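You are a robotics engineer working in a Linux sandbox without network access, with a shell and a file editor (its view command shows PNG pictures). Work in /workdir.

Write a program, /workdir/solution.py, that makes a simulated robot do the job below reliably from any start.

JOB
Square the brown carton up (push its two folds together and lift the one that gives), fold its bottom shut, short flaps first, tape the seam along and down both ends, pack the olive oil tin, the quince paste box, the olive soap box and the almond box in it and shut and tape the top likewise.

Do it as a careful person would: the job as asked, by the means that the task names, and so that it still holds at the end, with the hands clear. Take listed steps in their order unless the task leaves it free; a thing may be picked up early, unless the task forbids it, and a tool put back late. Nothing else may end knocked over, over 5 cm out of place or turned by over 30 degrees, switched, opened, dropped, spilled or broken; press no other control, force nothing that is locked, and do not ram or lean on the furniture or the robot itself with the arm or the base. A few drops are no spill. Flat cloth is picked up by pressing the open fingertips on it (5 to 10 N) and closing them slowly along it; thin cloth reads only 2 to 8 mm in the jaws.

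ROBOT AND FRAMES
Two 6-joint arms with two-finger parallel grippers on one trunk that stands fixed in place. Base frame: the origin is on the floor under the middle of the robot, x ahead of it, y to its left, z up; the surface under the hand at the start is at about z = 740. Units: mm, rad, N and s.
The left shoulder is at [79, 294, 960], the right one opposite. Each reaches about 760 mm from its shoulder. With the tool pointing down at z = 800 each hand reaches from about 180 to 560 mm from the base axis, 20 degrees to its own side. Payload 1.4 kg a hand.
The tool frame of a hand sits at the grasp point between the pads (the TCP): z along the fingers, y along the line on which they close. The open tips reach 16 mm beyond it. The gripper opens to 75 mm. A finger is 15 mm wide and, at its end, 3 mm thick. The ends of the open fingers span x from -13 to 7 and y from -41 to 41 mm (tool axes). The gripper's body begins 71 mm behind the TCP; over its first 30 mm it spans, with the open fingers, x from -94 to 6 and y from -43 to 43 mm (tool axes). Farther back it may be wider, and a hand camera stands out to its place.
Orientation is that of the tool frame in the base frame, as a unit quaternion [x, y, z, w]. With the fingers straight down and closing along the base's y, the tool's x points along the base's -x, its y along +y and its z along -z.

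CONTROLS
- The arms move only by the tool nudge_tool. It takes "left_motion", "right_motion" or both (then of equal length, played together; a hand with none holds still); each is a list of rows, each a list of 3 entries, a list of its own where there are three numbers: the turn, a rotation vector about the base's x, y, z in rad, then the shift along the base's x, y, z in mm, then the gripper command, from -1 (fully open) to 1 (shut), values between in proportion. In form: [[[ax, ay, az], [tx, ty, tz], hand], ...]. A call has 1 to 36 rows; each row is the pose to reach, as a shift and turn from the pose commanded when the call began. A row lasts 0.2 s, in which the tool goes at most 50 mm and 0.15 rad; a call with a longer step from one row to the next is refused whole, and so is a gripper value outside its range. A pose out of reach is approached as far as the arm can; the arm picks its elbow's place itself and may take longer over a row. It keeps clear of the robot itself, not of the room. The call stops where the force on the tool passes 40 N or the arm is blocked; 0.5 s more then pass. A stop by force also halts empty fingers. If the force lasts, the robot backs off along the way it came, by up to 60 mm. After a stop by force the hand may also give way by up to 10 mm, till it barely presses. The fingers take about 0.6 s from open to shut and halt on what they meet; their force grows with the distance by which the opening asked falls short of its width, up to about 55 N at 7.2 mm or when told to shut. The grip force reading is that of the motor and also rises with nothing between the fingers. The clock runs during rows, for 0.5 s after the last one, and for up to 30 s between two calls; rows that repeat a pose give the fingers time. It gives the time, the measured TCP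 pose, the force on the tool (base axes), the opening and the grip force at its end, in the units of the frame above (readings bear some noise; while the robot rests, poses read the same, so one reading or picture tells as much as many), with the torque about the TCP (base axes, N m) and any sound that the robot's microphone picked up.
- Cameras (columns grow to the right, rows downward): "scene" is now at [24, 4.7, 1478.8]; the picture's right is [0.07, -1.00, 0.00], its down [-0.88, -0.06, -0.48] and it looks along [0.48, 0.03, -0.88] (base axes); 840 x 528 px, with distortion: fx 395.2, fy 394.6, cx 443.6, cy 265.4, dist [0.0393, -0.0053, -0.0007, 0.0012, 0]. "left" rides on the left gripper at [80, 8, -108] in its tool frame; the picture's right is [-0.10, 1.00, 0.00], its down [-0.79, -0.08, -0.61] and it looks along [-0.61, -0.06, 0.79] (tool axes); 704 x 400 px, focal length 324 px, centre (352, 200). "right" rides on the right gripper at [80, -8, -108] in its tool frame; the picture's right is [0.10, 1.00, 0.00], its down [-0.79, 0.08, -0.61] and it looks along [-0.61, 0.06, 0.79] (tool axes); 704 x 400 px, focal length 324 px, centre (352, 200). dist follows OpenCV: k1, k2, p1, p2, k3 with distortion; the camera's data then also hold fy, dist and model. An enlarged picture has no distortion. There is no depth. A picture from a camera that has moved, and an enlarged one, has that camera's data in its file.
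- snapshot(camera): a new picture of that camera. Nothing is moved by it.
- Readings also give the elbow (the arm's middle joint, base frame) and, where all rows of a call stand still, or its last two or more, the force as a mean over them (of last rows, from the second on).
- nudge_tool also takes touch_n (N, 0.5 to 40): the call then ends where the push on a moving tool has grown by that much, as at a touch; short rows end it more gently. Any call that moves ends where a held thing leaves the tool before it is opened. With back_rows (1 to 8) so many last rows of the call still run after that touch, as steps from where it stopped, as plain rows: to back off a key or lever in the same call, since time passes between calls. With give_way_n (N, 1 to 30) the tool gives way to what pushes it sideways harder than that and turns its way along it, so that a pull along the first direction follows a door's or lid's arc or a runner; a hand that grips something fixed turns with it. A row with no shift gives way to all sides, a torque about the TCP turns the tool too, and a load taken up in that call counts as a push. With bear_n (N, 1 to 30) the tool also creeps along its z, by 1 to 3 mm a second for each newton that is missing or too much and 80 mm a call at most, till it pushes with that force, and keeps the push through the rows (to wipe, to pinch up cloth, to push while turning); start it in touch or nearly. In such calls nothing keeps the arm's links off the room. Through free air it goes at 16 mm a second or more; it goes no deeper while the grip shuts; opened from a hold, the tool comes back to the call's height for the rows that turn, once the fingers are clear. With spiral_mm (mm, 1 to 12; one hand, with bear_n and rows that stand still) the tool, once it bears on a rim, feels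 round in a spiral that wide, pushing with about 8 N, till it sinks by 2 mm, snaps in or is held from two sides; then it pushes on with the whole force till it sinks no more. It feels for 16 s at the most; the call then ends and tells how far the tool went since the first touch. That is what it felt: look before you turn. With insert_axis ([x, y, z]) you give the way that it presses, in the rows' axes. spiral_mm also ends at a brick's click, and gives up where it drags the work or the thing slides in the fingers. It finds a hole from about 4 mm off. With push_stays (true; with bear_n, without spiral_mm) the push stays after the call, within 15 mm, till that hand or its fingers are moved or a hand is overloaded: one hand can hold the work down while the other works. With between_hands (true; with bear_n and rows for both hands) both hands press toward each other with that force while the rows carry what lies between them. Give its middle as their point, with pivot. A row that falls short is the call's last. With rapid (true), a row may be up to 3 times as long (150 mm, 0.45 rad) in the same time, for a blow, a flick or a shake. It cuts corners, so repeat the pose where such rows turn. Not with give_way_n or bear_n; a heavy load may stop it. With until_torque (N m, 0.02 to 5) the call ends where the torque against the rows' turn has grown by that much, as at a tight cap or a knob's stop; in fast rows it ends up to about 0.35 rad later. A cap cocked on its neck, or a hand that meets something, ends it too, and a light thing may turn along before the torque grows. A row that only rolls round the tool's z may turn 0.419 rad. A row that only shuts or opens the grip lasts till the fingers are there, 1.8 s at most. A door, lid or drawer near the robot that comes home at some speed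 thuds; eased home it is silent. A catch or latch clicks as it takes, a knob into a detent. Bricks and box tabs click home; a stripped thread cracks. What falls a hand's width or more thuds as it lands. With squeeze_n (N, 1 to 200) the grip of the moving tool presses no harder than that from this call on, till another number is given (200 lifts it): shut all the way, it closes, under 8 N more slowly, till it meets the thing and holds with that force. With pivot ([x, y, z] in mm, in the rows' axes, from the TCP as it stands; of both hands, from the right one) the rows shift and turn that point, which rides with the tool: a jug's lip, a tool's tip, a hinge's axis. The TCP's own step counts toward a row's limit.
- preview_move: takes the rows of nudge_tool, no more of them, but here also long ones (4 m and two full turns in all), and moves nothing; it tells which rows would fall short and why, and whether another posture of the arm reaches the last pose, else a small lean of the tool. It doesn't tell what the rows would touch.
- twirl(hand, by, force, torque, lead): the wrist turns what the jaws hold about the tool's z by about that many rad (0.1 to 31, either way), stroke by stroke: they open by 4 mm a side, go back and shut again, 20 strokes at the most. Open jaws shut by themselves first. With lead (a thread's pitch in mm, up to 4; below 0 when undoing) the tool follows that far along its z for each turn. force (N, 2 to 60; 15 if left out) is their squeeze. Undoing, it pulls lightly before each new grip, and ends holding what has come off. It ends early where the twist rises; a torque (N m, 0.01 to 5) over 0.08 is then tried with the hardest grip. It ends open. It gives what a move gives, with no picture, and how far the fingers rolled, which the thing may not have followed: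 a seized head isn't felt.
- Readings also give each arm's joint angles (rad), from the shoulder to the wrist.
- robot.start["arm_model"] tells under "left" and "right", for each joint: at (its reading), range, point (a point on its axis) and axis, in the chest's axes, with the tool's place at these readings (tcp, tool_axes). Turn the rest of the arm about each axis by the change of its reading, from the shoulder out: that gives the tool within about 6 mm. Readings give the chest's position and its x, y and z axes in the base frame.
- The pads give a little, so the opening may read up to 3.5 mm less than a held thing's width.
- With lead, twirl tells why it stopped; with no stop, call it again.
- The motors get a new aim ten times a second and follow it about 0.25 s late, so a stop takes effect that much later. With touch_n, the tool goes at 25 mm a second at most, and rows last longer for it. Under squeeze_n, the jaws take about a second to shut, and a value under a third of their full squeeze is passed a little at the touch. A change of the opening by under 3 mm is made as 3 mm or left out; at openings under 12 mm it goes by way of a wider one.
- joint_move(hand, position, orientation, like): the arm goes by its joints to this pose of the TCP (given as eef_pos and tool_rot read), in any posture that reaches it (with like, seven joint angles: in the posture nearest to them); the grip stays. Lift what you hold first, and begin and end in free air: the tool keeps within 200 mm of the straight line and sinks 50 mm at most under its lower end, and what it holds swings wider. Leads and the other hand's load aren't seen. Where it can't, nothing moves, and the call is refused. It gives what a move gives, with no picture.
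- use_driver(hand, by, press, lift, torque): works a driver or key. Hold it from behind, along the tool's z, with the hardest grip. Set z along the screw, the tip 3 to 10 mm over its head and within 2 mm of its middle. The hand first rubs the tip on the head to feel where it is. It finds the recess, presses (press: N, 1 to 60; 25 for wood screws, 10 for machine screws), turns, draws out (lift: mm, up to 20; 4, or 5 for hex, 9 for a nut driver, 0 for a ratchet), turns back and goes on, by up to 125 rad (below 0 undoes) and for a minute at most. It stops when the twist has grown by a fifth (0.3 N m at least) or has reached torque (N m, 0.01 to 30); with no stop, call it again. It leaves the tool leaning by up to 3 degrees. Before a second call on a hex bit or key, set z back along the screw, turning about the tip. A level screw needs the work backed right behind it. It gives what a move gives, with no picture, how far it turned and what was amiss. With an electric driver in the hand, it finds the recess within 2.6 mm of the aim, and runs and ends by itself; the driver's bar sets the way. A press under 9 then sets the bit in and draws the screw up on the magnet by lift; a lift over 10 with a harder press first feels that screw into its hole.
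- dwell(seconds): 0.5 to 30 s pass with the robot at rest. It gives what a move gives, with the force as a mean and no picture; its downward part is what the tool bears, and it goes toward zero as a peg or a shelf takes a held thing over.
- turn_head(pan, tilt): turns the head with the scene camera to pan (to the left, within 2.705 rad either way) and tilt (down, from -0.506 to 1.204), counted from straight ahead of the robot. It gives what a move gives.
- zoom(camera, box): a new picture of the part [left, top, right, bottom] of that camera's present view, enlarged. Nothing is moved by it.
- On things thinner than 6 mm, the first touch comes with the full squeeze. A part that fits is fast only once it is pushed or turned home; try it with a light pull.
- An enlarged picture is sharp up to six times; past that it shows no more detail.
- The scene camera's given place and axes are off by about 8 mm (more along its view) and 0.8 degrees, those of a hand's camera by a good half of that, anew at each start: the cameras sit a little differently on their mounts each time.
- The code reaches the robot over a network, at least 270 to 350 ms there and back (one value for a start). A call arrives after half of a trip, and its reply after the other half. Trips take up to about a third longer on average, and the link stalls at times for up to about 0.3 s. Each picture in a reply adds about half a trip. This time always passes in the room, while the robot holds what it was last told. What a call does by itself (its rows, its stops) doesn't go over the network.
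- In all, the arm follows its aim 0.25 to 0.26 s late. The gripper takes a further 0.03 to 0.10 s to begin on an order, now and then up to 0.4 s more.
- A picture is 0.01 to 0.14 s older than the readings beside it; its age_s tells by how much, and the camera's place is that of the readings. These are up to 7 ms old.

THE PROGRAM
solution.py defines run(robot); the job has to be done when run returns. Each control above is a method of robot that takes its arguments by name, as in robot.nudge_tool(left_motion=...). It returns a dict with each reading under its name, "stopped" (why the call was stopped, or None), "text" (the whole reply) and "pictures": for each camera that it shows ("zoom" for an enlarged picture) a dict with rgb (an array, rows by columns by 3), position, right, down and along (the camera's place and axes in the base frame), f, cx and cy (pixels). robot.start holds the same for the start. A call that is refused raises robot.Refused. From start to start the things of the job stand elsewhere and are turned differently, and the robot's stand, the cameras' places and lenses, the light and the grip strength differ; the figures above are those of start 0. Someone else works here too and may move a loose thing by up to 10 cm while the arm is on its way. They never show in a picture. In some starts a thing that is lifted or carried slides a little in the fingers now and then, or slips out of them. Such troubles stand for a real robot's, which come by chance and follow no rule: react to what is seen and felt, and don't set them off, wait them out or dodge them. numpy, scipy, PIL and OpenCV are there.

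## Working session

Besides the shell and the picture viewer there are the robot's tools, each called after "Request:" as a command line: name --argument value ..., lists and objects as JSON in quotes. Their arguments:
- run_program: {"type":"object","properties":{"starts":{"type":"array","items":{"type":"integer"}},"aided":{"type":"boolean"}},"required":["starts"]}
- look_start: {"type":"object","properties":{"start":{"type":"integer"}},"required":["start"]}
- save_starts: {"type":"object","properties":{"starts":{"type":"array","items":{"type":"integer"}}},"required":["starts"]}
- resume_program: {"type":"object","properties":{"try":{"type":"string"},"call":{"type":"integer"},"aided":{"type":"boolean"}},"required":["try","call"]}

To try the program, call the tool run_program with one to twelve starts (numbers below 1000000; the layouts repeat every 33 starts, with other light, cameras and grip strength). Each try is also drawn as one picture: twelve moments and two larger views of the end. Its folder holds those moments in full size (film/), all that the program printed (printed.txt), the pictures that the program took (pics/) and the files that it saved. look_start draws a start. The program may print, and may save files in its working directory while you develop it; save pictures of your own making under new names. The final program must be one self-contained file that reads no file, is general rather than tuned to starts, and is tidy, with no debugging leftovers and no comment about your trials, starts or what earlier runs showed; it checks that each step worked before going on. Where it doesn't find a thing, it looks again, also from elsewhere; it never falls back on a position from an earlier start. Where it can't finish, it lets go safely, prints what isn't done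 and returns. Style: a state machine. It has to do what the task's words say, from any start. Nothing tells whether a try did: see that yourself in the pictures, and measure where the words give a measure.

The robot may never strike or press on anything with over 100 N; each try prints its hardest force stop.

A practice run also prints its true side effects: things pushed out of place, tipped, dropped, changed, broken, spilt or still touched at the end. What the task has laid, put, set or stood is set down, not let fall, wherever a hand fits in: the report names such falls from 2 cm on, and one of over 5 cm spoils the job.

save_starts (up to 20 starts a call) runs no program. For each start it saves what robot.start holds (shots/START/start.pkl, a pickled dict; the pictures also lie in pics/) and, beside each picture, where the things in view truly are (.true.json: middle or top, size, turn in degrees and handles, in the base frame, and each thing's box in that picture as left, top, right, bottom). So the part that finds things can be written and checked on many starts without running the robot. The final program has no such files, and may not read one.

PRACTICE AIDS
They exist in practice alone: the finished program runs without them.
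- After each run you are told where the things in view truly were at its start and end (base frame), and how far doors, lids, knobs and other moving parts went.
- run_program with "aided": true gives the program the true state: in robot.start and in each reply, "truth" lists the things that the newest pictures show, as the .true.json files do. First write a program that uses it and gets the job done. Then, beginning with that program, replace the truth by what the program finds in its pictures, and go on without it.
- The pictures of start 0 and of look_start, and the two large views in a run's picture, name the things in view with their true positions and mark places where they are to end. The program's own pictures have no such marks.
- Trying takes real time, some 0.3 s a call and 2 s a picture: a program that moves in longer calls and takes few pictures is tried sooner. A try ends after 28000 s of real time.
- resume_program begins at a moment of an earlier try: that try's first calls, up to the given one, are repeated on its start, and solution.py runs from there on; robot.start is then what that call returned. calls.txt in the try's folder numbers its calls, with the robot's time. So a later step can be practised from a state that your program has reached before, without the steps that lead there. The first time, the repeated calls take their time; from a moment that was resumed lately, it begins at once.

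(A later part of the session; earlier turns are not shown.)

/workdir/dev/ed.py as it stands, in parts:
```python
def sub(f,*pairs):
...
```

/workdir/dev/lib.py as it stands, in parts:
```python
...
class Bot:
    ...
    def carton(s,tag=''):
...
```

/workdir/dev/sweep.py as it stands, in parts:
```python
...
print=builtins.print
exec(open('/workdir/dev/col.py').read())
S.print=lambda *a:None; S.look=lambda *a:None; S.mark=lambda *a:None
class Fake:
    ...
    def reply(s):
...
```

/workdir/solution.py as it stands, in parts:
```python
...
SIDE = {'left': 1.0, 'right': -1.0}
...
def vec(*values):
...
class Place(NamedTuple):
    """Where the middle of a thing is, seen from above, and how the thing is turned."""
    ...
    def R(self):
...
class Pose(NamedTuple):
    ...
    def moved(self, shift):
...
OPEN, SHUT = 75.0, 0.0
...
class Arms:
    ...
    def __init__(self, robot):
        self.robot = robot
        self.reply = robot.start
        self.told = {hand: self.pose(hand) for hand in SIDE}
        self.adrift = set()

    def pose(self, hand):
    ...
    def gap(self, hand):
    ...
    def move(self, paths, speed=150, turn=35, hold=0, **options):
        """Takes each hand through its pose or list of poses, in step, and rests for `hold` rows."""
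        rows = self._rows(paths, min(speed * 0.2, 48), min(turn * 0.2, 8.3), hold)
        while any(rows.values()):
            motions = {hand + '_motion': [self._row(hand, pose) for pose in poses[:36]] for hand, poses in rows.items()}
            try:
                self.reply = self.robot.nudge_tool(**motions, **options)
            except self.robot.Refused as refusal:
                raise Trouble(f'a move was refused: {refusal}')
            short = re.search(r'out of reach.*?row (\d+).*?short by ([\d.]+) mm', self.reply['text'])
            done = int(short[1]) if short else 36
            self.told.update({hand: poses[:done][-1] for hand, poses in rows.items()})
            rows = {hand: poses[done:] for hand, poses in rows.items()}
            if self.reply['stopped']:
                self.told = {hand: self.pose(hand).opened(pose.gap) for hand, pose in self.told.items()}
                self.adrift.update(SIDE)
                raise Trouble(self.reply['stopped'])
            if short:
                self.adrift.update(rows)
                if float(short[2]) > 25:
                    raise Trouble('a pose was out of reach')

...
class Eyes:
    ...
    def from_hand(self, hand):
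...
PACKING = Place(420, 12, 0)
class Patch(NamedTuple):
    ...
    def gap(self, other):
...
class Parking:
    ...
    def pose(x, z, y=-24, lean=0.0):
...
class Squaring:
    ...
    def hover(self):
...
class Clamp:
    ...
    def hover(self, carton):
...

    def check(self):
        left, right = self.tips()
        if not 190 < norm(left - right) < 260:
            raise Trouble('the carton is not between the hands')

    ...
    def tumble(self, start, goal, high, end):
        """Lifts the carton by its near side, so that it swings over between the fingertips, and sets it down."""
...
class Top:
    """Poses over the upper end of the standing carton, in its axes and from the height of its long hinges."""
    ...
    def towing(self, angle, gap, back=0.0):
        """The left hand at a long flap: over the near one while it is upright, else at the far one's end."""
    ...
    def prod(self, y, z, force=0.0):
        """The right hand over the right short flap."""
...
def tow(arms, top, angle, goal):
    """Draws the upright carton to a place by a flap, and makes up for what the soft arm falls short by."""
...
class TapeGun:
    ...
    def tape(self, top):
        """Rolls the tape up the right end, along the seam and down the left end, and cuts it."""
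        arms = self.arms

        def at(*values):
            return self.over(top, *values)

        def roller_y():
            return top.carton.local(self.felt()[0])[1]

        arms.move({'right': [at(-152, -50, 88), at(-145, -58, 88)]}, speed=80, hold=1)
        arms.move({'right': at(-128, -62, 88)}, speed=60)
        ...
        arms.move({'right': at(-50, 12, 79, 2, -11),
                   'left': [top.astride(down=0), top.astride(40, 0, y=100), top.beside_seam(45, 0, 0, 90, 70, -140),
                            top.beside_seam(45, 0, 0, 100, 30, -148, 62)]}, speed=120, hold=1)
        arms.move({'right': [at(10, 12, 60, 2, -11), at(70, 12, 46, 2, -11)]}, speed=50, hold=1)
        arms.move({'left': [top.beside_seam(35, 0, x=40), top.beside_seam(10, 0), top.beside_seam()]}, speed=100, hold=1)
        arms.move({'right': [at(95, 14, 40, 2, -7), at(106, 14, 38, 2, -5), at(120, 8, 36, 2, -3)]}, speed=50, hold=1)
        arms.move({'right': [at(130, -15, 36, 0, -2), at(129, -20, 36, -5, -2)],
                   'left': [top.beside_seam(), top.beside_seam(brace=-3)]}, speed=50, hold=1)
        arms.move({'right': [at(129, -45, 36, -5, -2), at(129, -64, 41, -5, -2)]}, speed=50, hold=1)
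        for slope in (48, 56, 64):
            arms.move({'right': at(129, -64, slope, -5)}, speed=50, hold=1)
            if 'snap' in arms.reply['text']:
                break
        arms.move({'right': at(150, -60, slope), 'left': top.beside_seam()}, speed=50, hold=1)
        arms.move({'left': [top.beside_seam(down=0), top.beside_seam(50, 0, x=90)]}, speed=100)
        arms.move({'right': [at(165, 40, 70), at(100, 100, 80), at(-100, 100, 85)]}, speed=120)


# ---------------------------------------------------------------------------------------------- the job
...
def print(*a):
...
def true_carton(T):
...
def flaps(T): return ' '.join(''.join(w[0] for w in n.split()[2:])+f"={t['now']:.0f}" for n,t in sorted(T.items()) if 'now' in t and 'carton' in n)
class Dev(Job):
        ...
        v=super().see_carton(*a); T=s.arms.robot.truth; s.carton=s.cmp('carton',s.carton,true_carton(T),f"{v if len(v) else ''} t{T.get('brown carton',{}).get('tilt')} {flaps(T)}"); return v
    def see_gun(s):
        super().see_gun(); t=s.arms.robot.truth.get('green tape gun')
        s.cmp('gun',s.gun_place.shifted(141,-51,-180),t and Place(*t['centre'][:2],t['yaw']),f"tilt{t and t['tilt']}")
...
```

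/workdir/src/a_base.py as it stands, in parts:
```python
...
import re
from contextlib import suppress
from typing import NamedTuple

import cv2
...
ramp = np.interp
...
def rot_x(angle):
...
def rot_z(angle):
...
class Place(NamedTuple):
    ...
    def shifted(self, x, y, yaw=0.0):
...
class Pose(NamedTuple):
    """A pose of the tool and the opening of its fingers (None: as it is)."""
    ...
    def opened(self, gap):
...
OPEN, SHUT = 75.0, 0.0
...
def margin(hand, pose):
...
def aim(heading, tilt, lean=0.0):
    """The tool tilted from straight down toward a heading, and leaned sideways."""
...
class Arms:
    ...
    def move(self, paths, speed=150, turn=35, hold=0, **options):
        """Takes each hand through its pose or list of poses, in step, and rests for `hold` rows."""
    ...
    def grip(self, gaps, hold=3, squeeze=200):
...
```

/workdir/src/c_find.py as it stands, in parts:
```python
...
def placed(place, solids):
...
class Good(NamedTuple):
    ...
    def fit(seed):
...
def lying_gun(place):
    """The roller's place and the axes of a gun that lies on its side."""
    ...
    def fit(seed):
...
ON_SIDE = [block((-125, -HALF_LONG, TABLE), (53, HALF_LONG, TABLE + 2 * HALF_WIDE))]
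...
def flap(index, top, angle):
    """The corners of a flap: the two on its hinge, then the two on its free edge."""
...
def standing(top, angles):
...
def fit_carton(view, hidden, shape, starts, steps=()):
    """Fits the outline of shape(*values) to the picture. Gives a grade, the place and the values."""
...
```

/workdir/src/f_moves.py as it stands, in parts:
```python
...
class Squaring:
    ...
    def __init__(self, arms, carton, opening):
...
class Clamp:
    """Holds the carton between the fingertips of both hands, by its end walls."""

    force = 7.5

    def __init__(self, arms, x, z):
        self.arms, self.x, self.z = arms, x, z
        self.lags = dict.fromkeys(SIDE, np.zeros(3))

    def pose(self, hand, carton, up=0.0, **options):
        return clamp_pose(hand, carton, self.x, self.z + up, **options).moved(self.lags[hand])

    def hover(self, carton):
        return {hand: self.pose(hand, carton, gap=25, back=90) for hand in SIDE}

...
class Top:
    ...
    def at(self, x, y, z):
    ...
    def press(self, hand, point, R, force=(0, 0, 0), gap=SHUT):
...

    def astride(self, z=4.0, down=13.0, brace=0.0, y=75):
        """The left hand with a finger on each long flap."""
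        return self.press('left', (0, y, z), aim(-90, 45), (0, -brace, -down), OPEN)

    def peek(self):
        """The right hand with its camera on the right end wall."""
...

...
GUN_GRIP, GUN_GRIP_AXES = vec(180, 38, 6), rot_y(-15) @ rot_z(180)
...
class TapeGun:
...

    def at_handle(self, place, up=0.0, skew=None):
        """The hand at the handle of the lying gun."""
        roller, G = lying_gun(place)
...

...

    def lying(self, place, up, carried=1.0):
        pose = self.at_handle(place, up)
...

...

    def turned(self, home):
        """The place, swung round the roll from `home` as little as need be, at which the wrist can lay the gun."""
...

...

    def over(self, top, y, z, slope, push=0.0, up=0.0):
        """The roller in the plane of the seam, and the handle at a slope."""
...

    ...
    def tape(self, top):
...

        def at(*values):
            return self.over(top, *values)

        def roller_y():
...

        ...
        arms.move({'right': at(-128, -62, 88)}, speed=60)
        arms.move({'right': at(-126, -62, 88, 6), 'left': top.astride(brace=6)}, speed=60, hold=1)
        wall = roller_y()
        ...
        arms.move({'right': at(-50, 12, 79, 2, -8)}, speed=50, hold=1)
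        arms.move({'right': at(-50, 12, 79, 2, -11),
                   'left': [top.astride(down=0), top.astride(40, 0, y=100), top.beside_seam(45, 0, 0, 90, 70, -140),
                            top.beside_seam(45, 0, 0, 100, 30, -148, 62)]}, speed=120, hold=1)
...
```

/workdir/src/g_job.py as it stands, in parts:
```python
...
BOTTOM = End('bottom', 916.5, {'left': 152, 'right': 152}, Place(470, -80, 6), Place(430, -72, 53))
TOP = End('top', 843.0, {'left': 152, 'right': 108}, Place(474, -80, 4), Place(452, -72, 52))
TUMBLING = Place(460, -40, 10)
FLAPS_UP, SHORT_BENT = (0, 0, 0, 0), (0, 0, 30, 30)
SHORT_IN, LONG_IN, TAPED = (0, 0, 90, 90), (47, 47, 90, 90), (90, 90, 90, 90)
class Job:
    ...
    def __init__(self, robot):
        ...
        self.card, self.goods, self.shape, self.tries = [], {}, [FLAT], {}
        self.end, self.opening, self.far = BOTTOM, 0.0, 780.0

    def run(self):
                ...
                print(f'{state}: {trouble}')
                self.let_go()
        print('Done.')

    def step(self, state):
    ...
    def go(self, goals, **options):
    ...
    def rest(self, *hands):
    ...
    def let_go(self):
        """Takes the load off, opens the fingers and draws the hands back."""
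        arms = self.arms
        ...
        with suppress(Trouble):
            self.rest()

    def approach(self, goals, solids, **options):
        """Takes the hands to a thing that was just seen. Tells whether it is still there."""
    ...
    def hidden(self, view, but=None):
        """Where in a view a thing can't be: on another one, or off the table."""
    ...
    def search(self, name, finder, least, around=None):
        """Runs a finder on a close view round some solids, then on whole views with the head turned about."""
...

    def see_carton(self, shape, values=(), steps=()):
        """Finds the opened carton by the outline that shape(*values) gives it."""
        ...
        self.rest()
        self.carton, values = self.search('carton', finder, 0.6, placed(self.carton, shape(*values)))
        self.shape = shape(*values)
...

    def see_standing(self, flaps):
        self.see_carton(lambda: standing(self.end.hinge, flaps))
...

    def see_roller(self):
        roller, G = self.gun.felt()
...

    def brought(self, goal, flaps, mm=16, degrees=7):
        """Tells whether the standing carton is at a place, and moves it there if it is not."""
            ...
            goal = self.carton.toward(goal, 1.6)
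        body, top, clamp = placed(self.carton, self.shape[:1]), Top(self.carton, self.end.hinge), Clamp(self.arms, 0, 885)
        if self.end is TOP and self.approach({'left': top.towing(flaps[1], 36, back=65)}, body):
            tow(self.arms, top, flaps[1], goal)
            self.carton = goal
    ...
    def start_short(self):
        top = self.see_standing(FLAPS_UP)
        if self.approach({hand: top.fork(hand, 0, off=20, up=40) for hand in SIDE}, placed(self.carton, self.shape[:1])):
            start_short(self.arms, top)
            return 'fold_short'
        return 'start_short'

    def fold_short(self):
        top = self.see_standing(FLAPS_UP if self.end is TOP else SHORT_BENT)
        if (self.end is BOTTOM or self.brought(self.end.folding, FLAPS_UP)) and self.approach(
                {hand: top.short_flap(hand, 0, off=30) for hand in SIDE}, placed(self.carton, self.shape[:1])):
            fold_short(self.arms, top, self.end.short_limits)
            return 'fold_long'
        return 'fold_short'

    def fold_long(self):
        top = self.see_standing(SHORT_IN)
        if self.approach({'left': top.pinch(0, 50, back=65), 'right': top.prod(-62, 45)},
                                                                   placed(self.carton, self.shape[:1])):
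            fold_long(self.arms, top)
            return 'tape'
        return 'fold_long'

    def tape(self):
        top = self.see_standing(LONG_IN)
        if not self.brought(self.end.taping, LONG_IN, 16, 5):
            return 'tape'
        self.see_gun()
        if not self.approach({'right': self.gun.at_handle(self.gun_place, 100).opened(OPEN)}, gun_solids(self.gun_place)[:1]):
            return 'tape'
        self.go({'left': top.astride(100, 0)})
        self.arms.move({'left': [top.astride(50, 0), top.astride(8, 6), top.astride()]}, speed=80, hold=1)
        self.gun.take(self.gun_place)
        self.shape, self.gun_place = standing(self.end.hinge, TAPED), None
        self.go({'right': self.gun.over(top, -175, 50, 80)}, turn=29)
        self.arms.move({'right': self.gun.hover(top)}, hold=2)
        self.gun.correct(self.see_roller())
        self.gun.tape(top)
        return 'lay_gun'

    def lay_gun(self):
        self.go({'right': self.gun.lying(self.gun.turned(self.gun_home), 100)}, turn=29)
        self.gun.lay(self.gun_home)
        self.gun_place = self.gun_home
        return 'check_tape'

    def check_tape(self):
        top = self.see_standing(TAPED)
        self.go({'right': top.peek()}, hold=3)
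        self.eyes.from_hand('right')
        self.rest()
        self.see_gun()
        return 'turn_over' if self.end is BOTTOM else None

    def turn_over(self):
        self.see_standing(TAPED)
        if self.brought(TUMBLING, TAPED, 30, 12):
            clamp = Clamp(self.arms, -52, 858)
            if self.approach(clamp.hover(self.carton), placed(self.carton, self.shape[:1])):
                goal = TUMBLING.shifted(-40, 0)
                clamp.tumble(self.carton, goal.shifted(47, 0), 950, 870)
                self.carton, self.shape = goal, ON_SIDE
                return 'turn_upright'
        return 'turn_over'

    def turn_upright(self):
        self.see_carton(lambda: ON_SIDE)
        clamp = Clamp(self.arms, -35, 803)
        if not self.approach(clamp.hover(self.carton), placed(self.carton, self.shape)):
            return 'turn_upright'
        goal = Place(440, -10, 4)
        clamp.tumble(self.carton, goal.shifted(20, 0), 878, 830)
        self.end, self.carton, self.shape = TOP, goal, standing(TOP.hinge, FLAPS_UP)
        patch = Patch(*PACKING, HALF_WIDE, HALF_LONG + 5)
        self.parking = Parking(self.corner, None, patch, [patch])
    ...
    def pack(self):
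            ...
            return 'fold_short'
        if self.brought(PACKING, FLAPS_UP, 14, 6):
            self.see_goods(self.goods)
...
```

```bash
cd /workdir; cat dev/ed.py | head -20; cat > /tmp/e.py <<'E'
import sys; sys.path.insert(0,'/workdir/dev')
from ed import sub
sub('f_moves',
 ("    def at_handle(self, place, up=0.0, skew=None):","    def lying(self, place, up, carried=1.0):"),
'''    def at_handle(self, place, up=0.0, twist=None):
        """The hand at the handle of the lying gun."""
        roller, G = lying_gun(place)
        skew, tilt = twist or self.twist(place)
        return Pose(roller + G @ self.grip + Z * (up + tilt / 4), rot_z(skew) @ G @ rot_x(tilt) @ GUN_GRIP_AXES)

    def twist(self, place):
        """By how much the hand must be askew to the handle, and tilted about it, for the arm to get there."""
        twists = sorted(product(range(0, 46, 3), range(0, 37, 3)), key=lambda twist: twist[0] + 1.5 * twist[1])
        return next((twist for twist in twists
                     if all(margin('right', self.at_handle(place, up, twist)) > 3 for up in (0, 60))), (0, 36))

    def over_handle(self, place):
        return self.at_handle(place, 80).opened(OPEN - 0.6 * self.twist(place)[1])

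''',
 ("    def turned(self, home):","    def over(self, top, y, z"),
'''    def berth(self, home):
        """The place near `home`, swung round the roll as little as need be, at which the arm can lay the gun."""
        nearer = home.shifted(0, -min(2 * self.twist(home)[1], 22))
        for swing in range(0, 50, 2):
            place = nearer.shifted(100, -55, swing).shifted(-100, 55)
            if self.twist(place)[0] == 0:
                break
        return place

    def lay(self, place, home):
        """Lays the gun down, and swings its handle back toward where it was."""
        arms, tilt = self.arms, self.twist(place)[1]
        arms.move({'right': [self.lying(place, tilt + 10), self.lying(place, tilt - 6, 0)]}, speed=80, hold=1)
        arms.move({'right': self.at_handle(place).opened(42)}, speed=40, hold=2)
        arms.grip({'right': OPEN - 0.6 * tilt}, hold=2)
        if place.yaw - home.yaw > 14:
            swung = place.shifted(100, -55, home.yaw - place.yaw).shifted(-100, 55)
            arms.move({'right': [self.at_handle(place, 6), self.at_handle(swung.shifted(0, -18), 6)]}, speed=50, hold=1)
            place = swung
        arms.move({'right': [self.at_handle(place, 15), self.at_handle(place, 90)]}, speed=100)
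        self.grip = GUN_GRIP

''',
 ("        arms.move({'right': at(-126, -62, 88, 6), 'left'","        arms.move({'right': at(-50, 12, 79, 2, -11),"),
'''        arms.move({'right': at(-125, -62, 88, 7), 'left': top.astride(brace=5)}, speed=60, hold=1)
        wall = roller_y()
        for z in (-25, 10, 18, 26):
            arms.move({'right': at(wall, z, ramp(z, [-25, 26], [88, 85]), 6, 2.5)}, speed=50, hold=1)
            if roller_y() > wall + 10:
                break
        arms.move({'right': [at(wall + 8, z + 2, 84, 4.5, -3), at(-102, 12, 82, 2, -9)], 'left': top.astride(y=30)},
                  speed=60, hold=1)
        arms.move({'right': at(-50, 12, 79, 2, -9), 'left': top.astride(y=75)}, speed=50, hold=1)
''',
"[top.astride(down=0), top.astride(40, 0, y=100),","[top.astride(down=0, y=75), top.astride(40, 0, y=100),",
 ("    def astride(self","    def peek(self):"),
'''    def astride(self, z=4.0, down=15.0, brace=0.0, y=15, gap=32):
        """The left hand with a finger on each long flap."""
        return self.press('left', (0, y, z), aim(-90, 45), (0, -brace, -down), gap)

''',
"""        def at(*values):
            return self.over(top, *values)
""","""        def at(*values):
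            return self.over(top, *values)
""",
"    force = 7.5\n\n    def __init__(self, arms, x, z):\n        self.arms, self.x, self.z = arms, x, z","    def __init__(self, arms, x, z, force):\n        self.arms, self.x, self.z, self.force = arms, x, z, force",
)
sub('a_base',"from contextlib import suppress\n","from contextlib import suppress\nfrom itertools import product\n")
sub('g_job',
"Clamp(self.arms, 0, 885)","Clamp(self.arms, 0, 885, 8.5)",
"Clamp(self.arms, -52, 858)","Clamp(self.arms, -50, 860, 12)",
"Clamp(self.arms, -35, 803)","Clamp(self.arms, -35, 803, 11)",
"{'right': self.gun.at_handle(self.gun_place, 100).opened(OPEN)}","{'right': self.gun.over_handle(self.gun_place)}",
"""        self.go({'left': top.astride(100, 0)})
        self.arms.move({'left': [top.astride(50, 0), top.astride(8, 6), top.astride()]}, speed=80, hold=1)
""","""        self.go({'left': top.astride(100, 0, gap=OPEN)})
        self.arms.move({'left': [top.astride(z, down, gap=OPEN) for z, down in ((50, 0), (8, 6), (4, 13))]}, speed=80, hold=1)
        self.arms.move({'left': top.astride()}, hold=3)
""",
("        self.go({'right': self.gun.lying(self.gun.turned","        return 'check_tape'"),
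"""        berth = self.gun.berth(self.gun_home)
        self.go({'right': self.gun.lying(berth, 100)}, turn=29)
        self.gun.lay(berth, self.gun_home)
        self.gun_place = self.gun_home
""",
)
E
python3 /tmp/e.py && grep -n "def turned\|def lying\|def over\|def peek\|def astride\|return 'check_tape'\|at(-50, 12" src/f_moves.py src/g_job.py
```

```text
def sub(f,*pairs):
    p=f'/workdir/src/{f}.py'; s=open(p).read()
    for a,b in zip(pairs[::2],pairs[1::2]):
        if isinstance(a,tuple):
            i=s.index(a[0]); j=s.index(a[1],i) if a[1] else len(s); s=s[:i]+b+s[j:]
        else:
            assert a in s,(f,a); s=s.replace(a,b)
    open(p,'w').write(s)
src/f_moves.py:340:    def astride(self, z=4.0, down=15.0, brace=0.0, y=15, gap=32):
src/f_moves.py:344:    def peek(self):
src/f_moves.py:454:    def over_handle(self, place):
src/f_moves.py:457:    def lying(self, place, up, carried=1.0):
src/f_moves.py:495:    def over(self, top, y, z, slope, push=0.0, up=0.0):
src/f_moves.py:523:        arms.move({'right': at(-50, 12, 79, 2, -9), 'left': top.astride(y=75)}, speed=50, hold=1)
src/f_moves.py:524:        arms.move({'right': at(-50, 12, 79, 2, -11),
src/g_job.py:323:        return 'check_tape'
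```

```bash
cd /workdir; cat > /tmp/e.py <<'E'
import sys; sys.path.insert(0,'/workdir/dev')
from ed import sub
sub('a_base',"        self.adrift = set()\n","        self.adrift, self.snaps = set(), 0\n",
"            short = re.search(","            self.snaps += self.reply['text'].count('snap')\n            short = re.search(")
sub('f_moves',
'''        """Rolls the tape up the right end, along the seam and down the left end, and cuts it."""
        arms = self.arms
''','''        """Rolls the tape up the right end, along the seam and down the left end. Tells whether it held till it was cut."""
        arms, snaps = self.arms, self.arms.snaps
''',
'''        arms.move({'right': [at(129, -45, 36, -5, -2), at(129, -64, 41, -5, -2)]}, speed=50, hold=1)
''','''        arms.move({'right': at(129, -45, 36, -5, -2)}, speed=50, hold=1)
        whole = arms.snaps == snaps
        arms.move({'right': at(129, -64, 41, -5, -2)}, speed=50, hold=1)
''',
"            if 'snap' in arms.reply['text']:\n","            if arms.snaps > snaps and whole:\n",
"at(-100, 100, 85)]}, speed=120)\n","at(-100, 100, 85)]}, speed=120)\n        return whole\n",
'''    def check(self):
        if not 17 < self.arms.gap('right') < 32:
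''','''    def held(self):
        return self.arms.told['right'].gap == SHUT and 17 < self.arms.gap('right') < 34

    def check(self):
        if not self.held():
''')
sub('g_job',
"        self.end, self.opening, self.far = BOTTOM, 0.0, 780.0\n","        self.end, self.flaps, self.opening, self.far, self.whole = BOTTOM, FLAPS_UP, 0.0, 780.0, False\n",
"""                self.let_go()
        print('Done.')""","""                self.let_go()
                state = 'lay_gun' if self.gun.held() else state
        print('Done.')""",
('''        """Takes the load off, opens''',"    def approach("),
'''        """Takes the load off, opens the fingers and draws the hands back. The tape gun stays in the hand."""
        arms = self.arms
        slack = {hand: arms.pose(hand).opened(min(arms.gap(hand) + 25, OPEN)) for hand in SIDE}
        if self.gun.held():
            slack['right'] = slack['right'].opened(SHUT)
        with suppress(Trouble):
            arms.move(slack, hold=3, squeeze_n=200)
            arms.move({hand: pose.moved(45 * Z - 30 * pose.R[:, 2]) for hand, pose in slack.items()}, speed=80)
        with suppress(Trouble):
            self.rest('left')
            self.rest('left' if self.gun.held() else 'right')

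''',
("    def see_standing(self, flaps):","    def see_roller"),
'''    def see_standing(self):
        self.see_carton(lambda: standing(self.end.hinge, self.flaps))
        return Top(self.carton, self.end.hinge)

    def on_its_side(self, otherwise):
        """Finds the carton, and tells whether its outline is that of one on its side or the other."""
        def finder(view):
            return max((*self.fit(view, lambda: shape)[:2], shape is ON_SIDE) for shape in (ON_SIDE, otherwise))

        self.rest()
        self.carton, lying = self.search('carton', finder, 0.6, placed(self.carton, ON_SIDE + otherwise))
        self.shape = ON_SIDE if lying else otherwise
        return lying

''',
("    def see_carton(self","        self.rest()\n        self.carton, values"),
'''    def fit(self, view, shape, values=(), steps=()):
        starts = [(self.carton.x + x, self.carton.y + y, self.carton.yaw + yaw, *values)
                  for x in range(-100, 101, 50) for y in range(-100, 101, 50) for yaw in (-30, 0, 30)]
        return fit_carton(view, self.hidden(view, 'carton'), shape, starts, steps)

    def see_carton(self, shape, values=(), steps=()):
        """Finds the opened carton by the outline that shape(*values) gives it."""
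''',
"self.search('carton', finder, 0.6, placed(self.carton, shape(*values)))","self.search('carton', lambda view: self.fit(view, shape, values, steps), 0.6,\n                                          placed(self.carton, shape(*values)))",
"def brought(self, goal, flaps, mm=16, degrees=7):","def brought(self, goal, mm=16, degrees=7):",
"top.towing(flaps[1], 36","top.towing(self.flaps[1], 36","tow(self.arms, top, flaps[1], goal)","tow(self.arms, top, self.flaps[1], goal)",
"self.see_standing(FLAPS_UP if self.end is TOP else SHORT_BENT)","self.see_standing()",
"self.see_standing(FLAPS_UP)","self.see_standing()","self.see_standing(SHORT_IN)","self.see_standing()","self.see_standing(LONG_IN)","self.see_standing()",
"            return 'fold_short'\n        return 'start_short'","            self.flaps = SHORT_BENT\n            return 'fold_short'\n        return 'start_short'",
"            return 'fold_long'\n        return 'fold_short'","            self.flaps = SHORT_IN\n            return 'fold_long'\n        return 'fold_short'",
"            return 'tape'\n        return 'fold_long'","            self.flaps = LONG_IN\n            return 'tape'\n        return 'fold_long'",
"self.brought(self.end.folding, FLAPS_UP)","self.brought(self.end.folding)","self.brought(self.end.taping, LONG_IN, 16, 5)","self.brought(self.end.taping, 16, 5)",
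"self.brought(PACKING, FLAPS_UP, 14, 6)","self.brought(PACKING, 14, 6)",
"""top.prod(-62, 45)},
                                                                   placed(""","""top.prod(-62, 45)}, placed(""",
"        self.shape, self.gun_place = standing(self.end.hinge, TAPED), None\n","        self.shape, self.gun_place, self.whole = standing(self.end.hinge, TAPED), None, False\n",
"        self.gun.tape(top)\n","        self.whole, self.flaps = self.gun.tape(top), TAPED\n",
("    def check_tape(self):","        self.end, self.carton, self.shape = TOP"),
'''    def check_tape(self):
        if not self.whole:
            return 'tape'
        top = self.see_standing()
        self.go({'right': top.peek()}, hold=3)
        self.eyes.from_hand('right')
        self.rest()
        self.see_gun()
        return 'turn_over' if self.end is BOTTOM else None

    def turn_over(self):
        if self.on_its_side(standing(BOTTOM.hinge, TAPED)):
            return 'turn_upright'
        clamp, goal = Clamp(self.arms, -50, 860, 12), TUMBLING.shifted(-40, 0)
        if self.brought(TUMBLING, 30, 12) and self.approach(clamp.hover(self.carton), placed(self.carton, self.shape[:1])):
            clamp.tumble(self.carton, goal.shifted(47, 0), 950, 870)
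            self.carton, self.shape = goal, ON_SIDE
        return 'turn_over'

    def turn_upright(self):
        clamp, goal, upright_shape = Clamp(self.arms, -35, 803, 11), Place(440, -10, 4), standing(TOP.hinge, FLAPS_UP)
        if self.on_its_side(upright_shape):
            if self.approach(clamp.hover(self.carton), placed(self.carton, self.shape)):
                clamp.tumble(self.carton, goal.shifted(20, 0), 878, 830)
                self.carton, self.shape = goal, upright_shape
            return 'turn_upright'
''',
"        self.end, self.carton, self.shape = TOP, goal, standing(TOP.hinge, FLAPS_UP)\n","        self.end, self.flaps = TOP, FLAPS_UP\n",
)
sub('z_dev',"    def see_gun(s):","""    def on_its_side(s,o):
        v=super().on_its_side(o); T=s.arms.robot.truth; print('    side' if v else '    not side',vec(*s.carton).round(),f'g{s.grade:.2f}',T.get('brown carton',{}).get('centre'),true_carton(T) and vec(*true_carton(T)).round()); return v
    def see_gun(s):""")
E
python3 /tmp/e.py && grep -n "def fit_carton" -A22 src/c_find.py; TR=3 FIX=0 ./dv; pyflakes solution.py 2>/dev/null | head; grep -n "see_standing(\w" src/g_job.py
```

```text
314:def fit_carton(view, hidden, shape, starts, steps=()):
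315-    """Fits the outline of shape(*values) to the picture. Gives a grade, the place and the values."""
316-    own = view.warm * (1 - hidden)
317-    weights = own - view.table * (1 - hidden) - view.pale * (1 - view.burnt)
318-
319-    def solids(values):
320-        return placed(Place(*values[:3]), shape(*values[3:]))
321-
322-    values = best_of(lambda v: view.total(weights, solids(v)), starts, (12, 12, 6, *steps), rounds=6)
323-    spoilt = view.share(view.table, solids(values)) + view.around(own, solids(values), 15)
324-    seen = view.share(np.maximum(view.warm, view.burnt), solids(values))
325-    return seen - 2 * spoilt, Place(*values[:3]), values[3:]
326-
327-
328-def find_flat(view, hidden):
329-    """The flat carton: its middle, turned so that y points to the fold of the upper short wall."""
330-    brown = view.warm * (1 - hidden) * (1 - rise(view.strength, 0.42, 0.55))
331-    starts = [(*seed, yaw) for seed in peaks(view, brown, TABLE, 300, 3) for yaw in range(0, 180, 10)]
332-    if not starts:
333-        return 0, None
334-    grade, place, _ = fit_carton(view, hidden, lambda: [FLAT], starts)
335-    place = min((place, place.shifted(0, 0, 180)), key=lambda p: view.share(view.value, placed(p, SLITS)))
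336-    return grade, place._replace(yaw=wrap(place.yaw))
162:    def see_standing(self):
```

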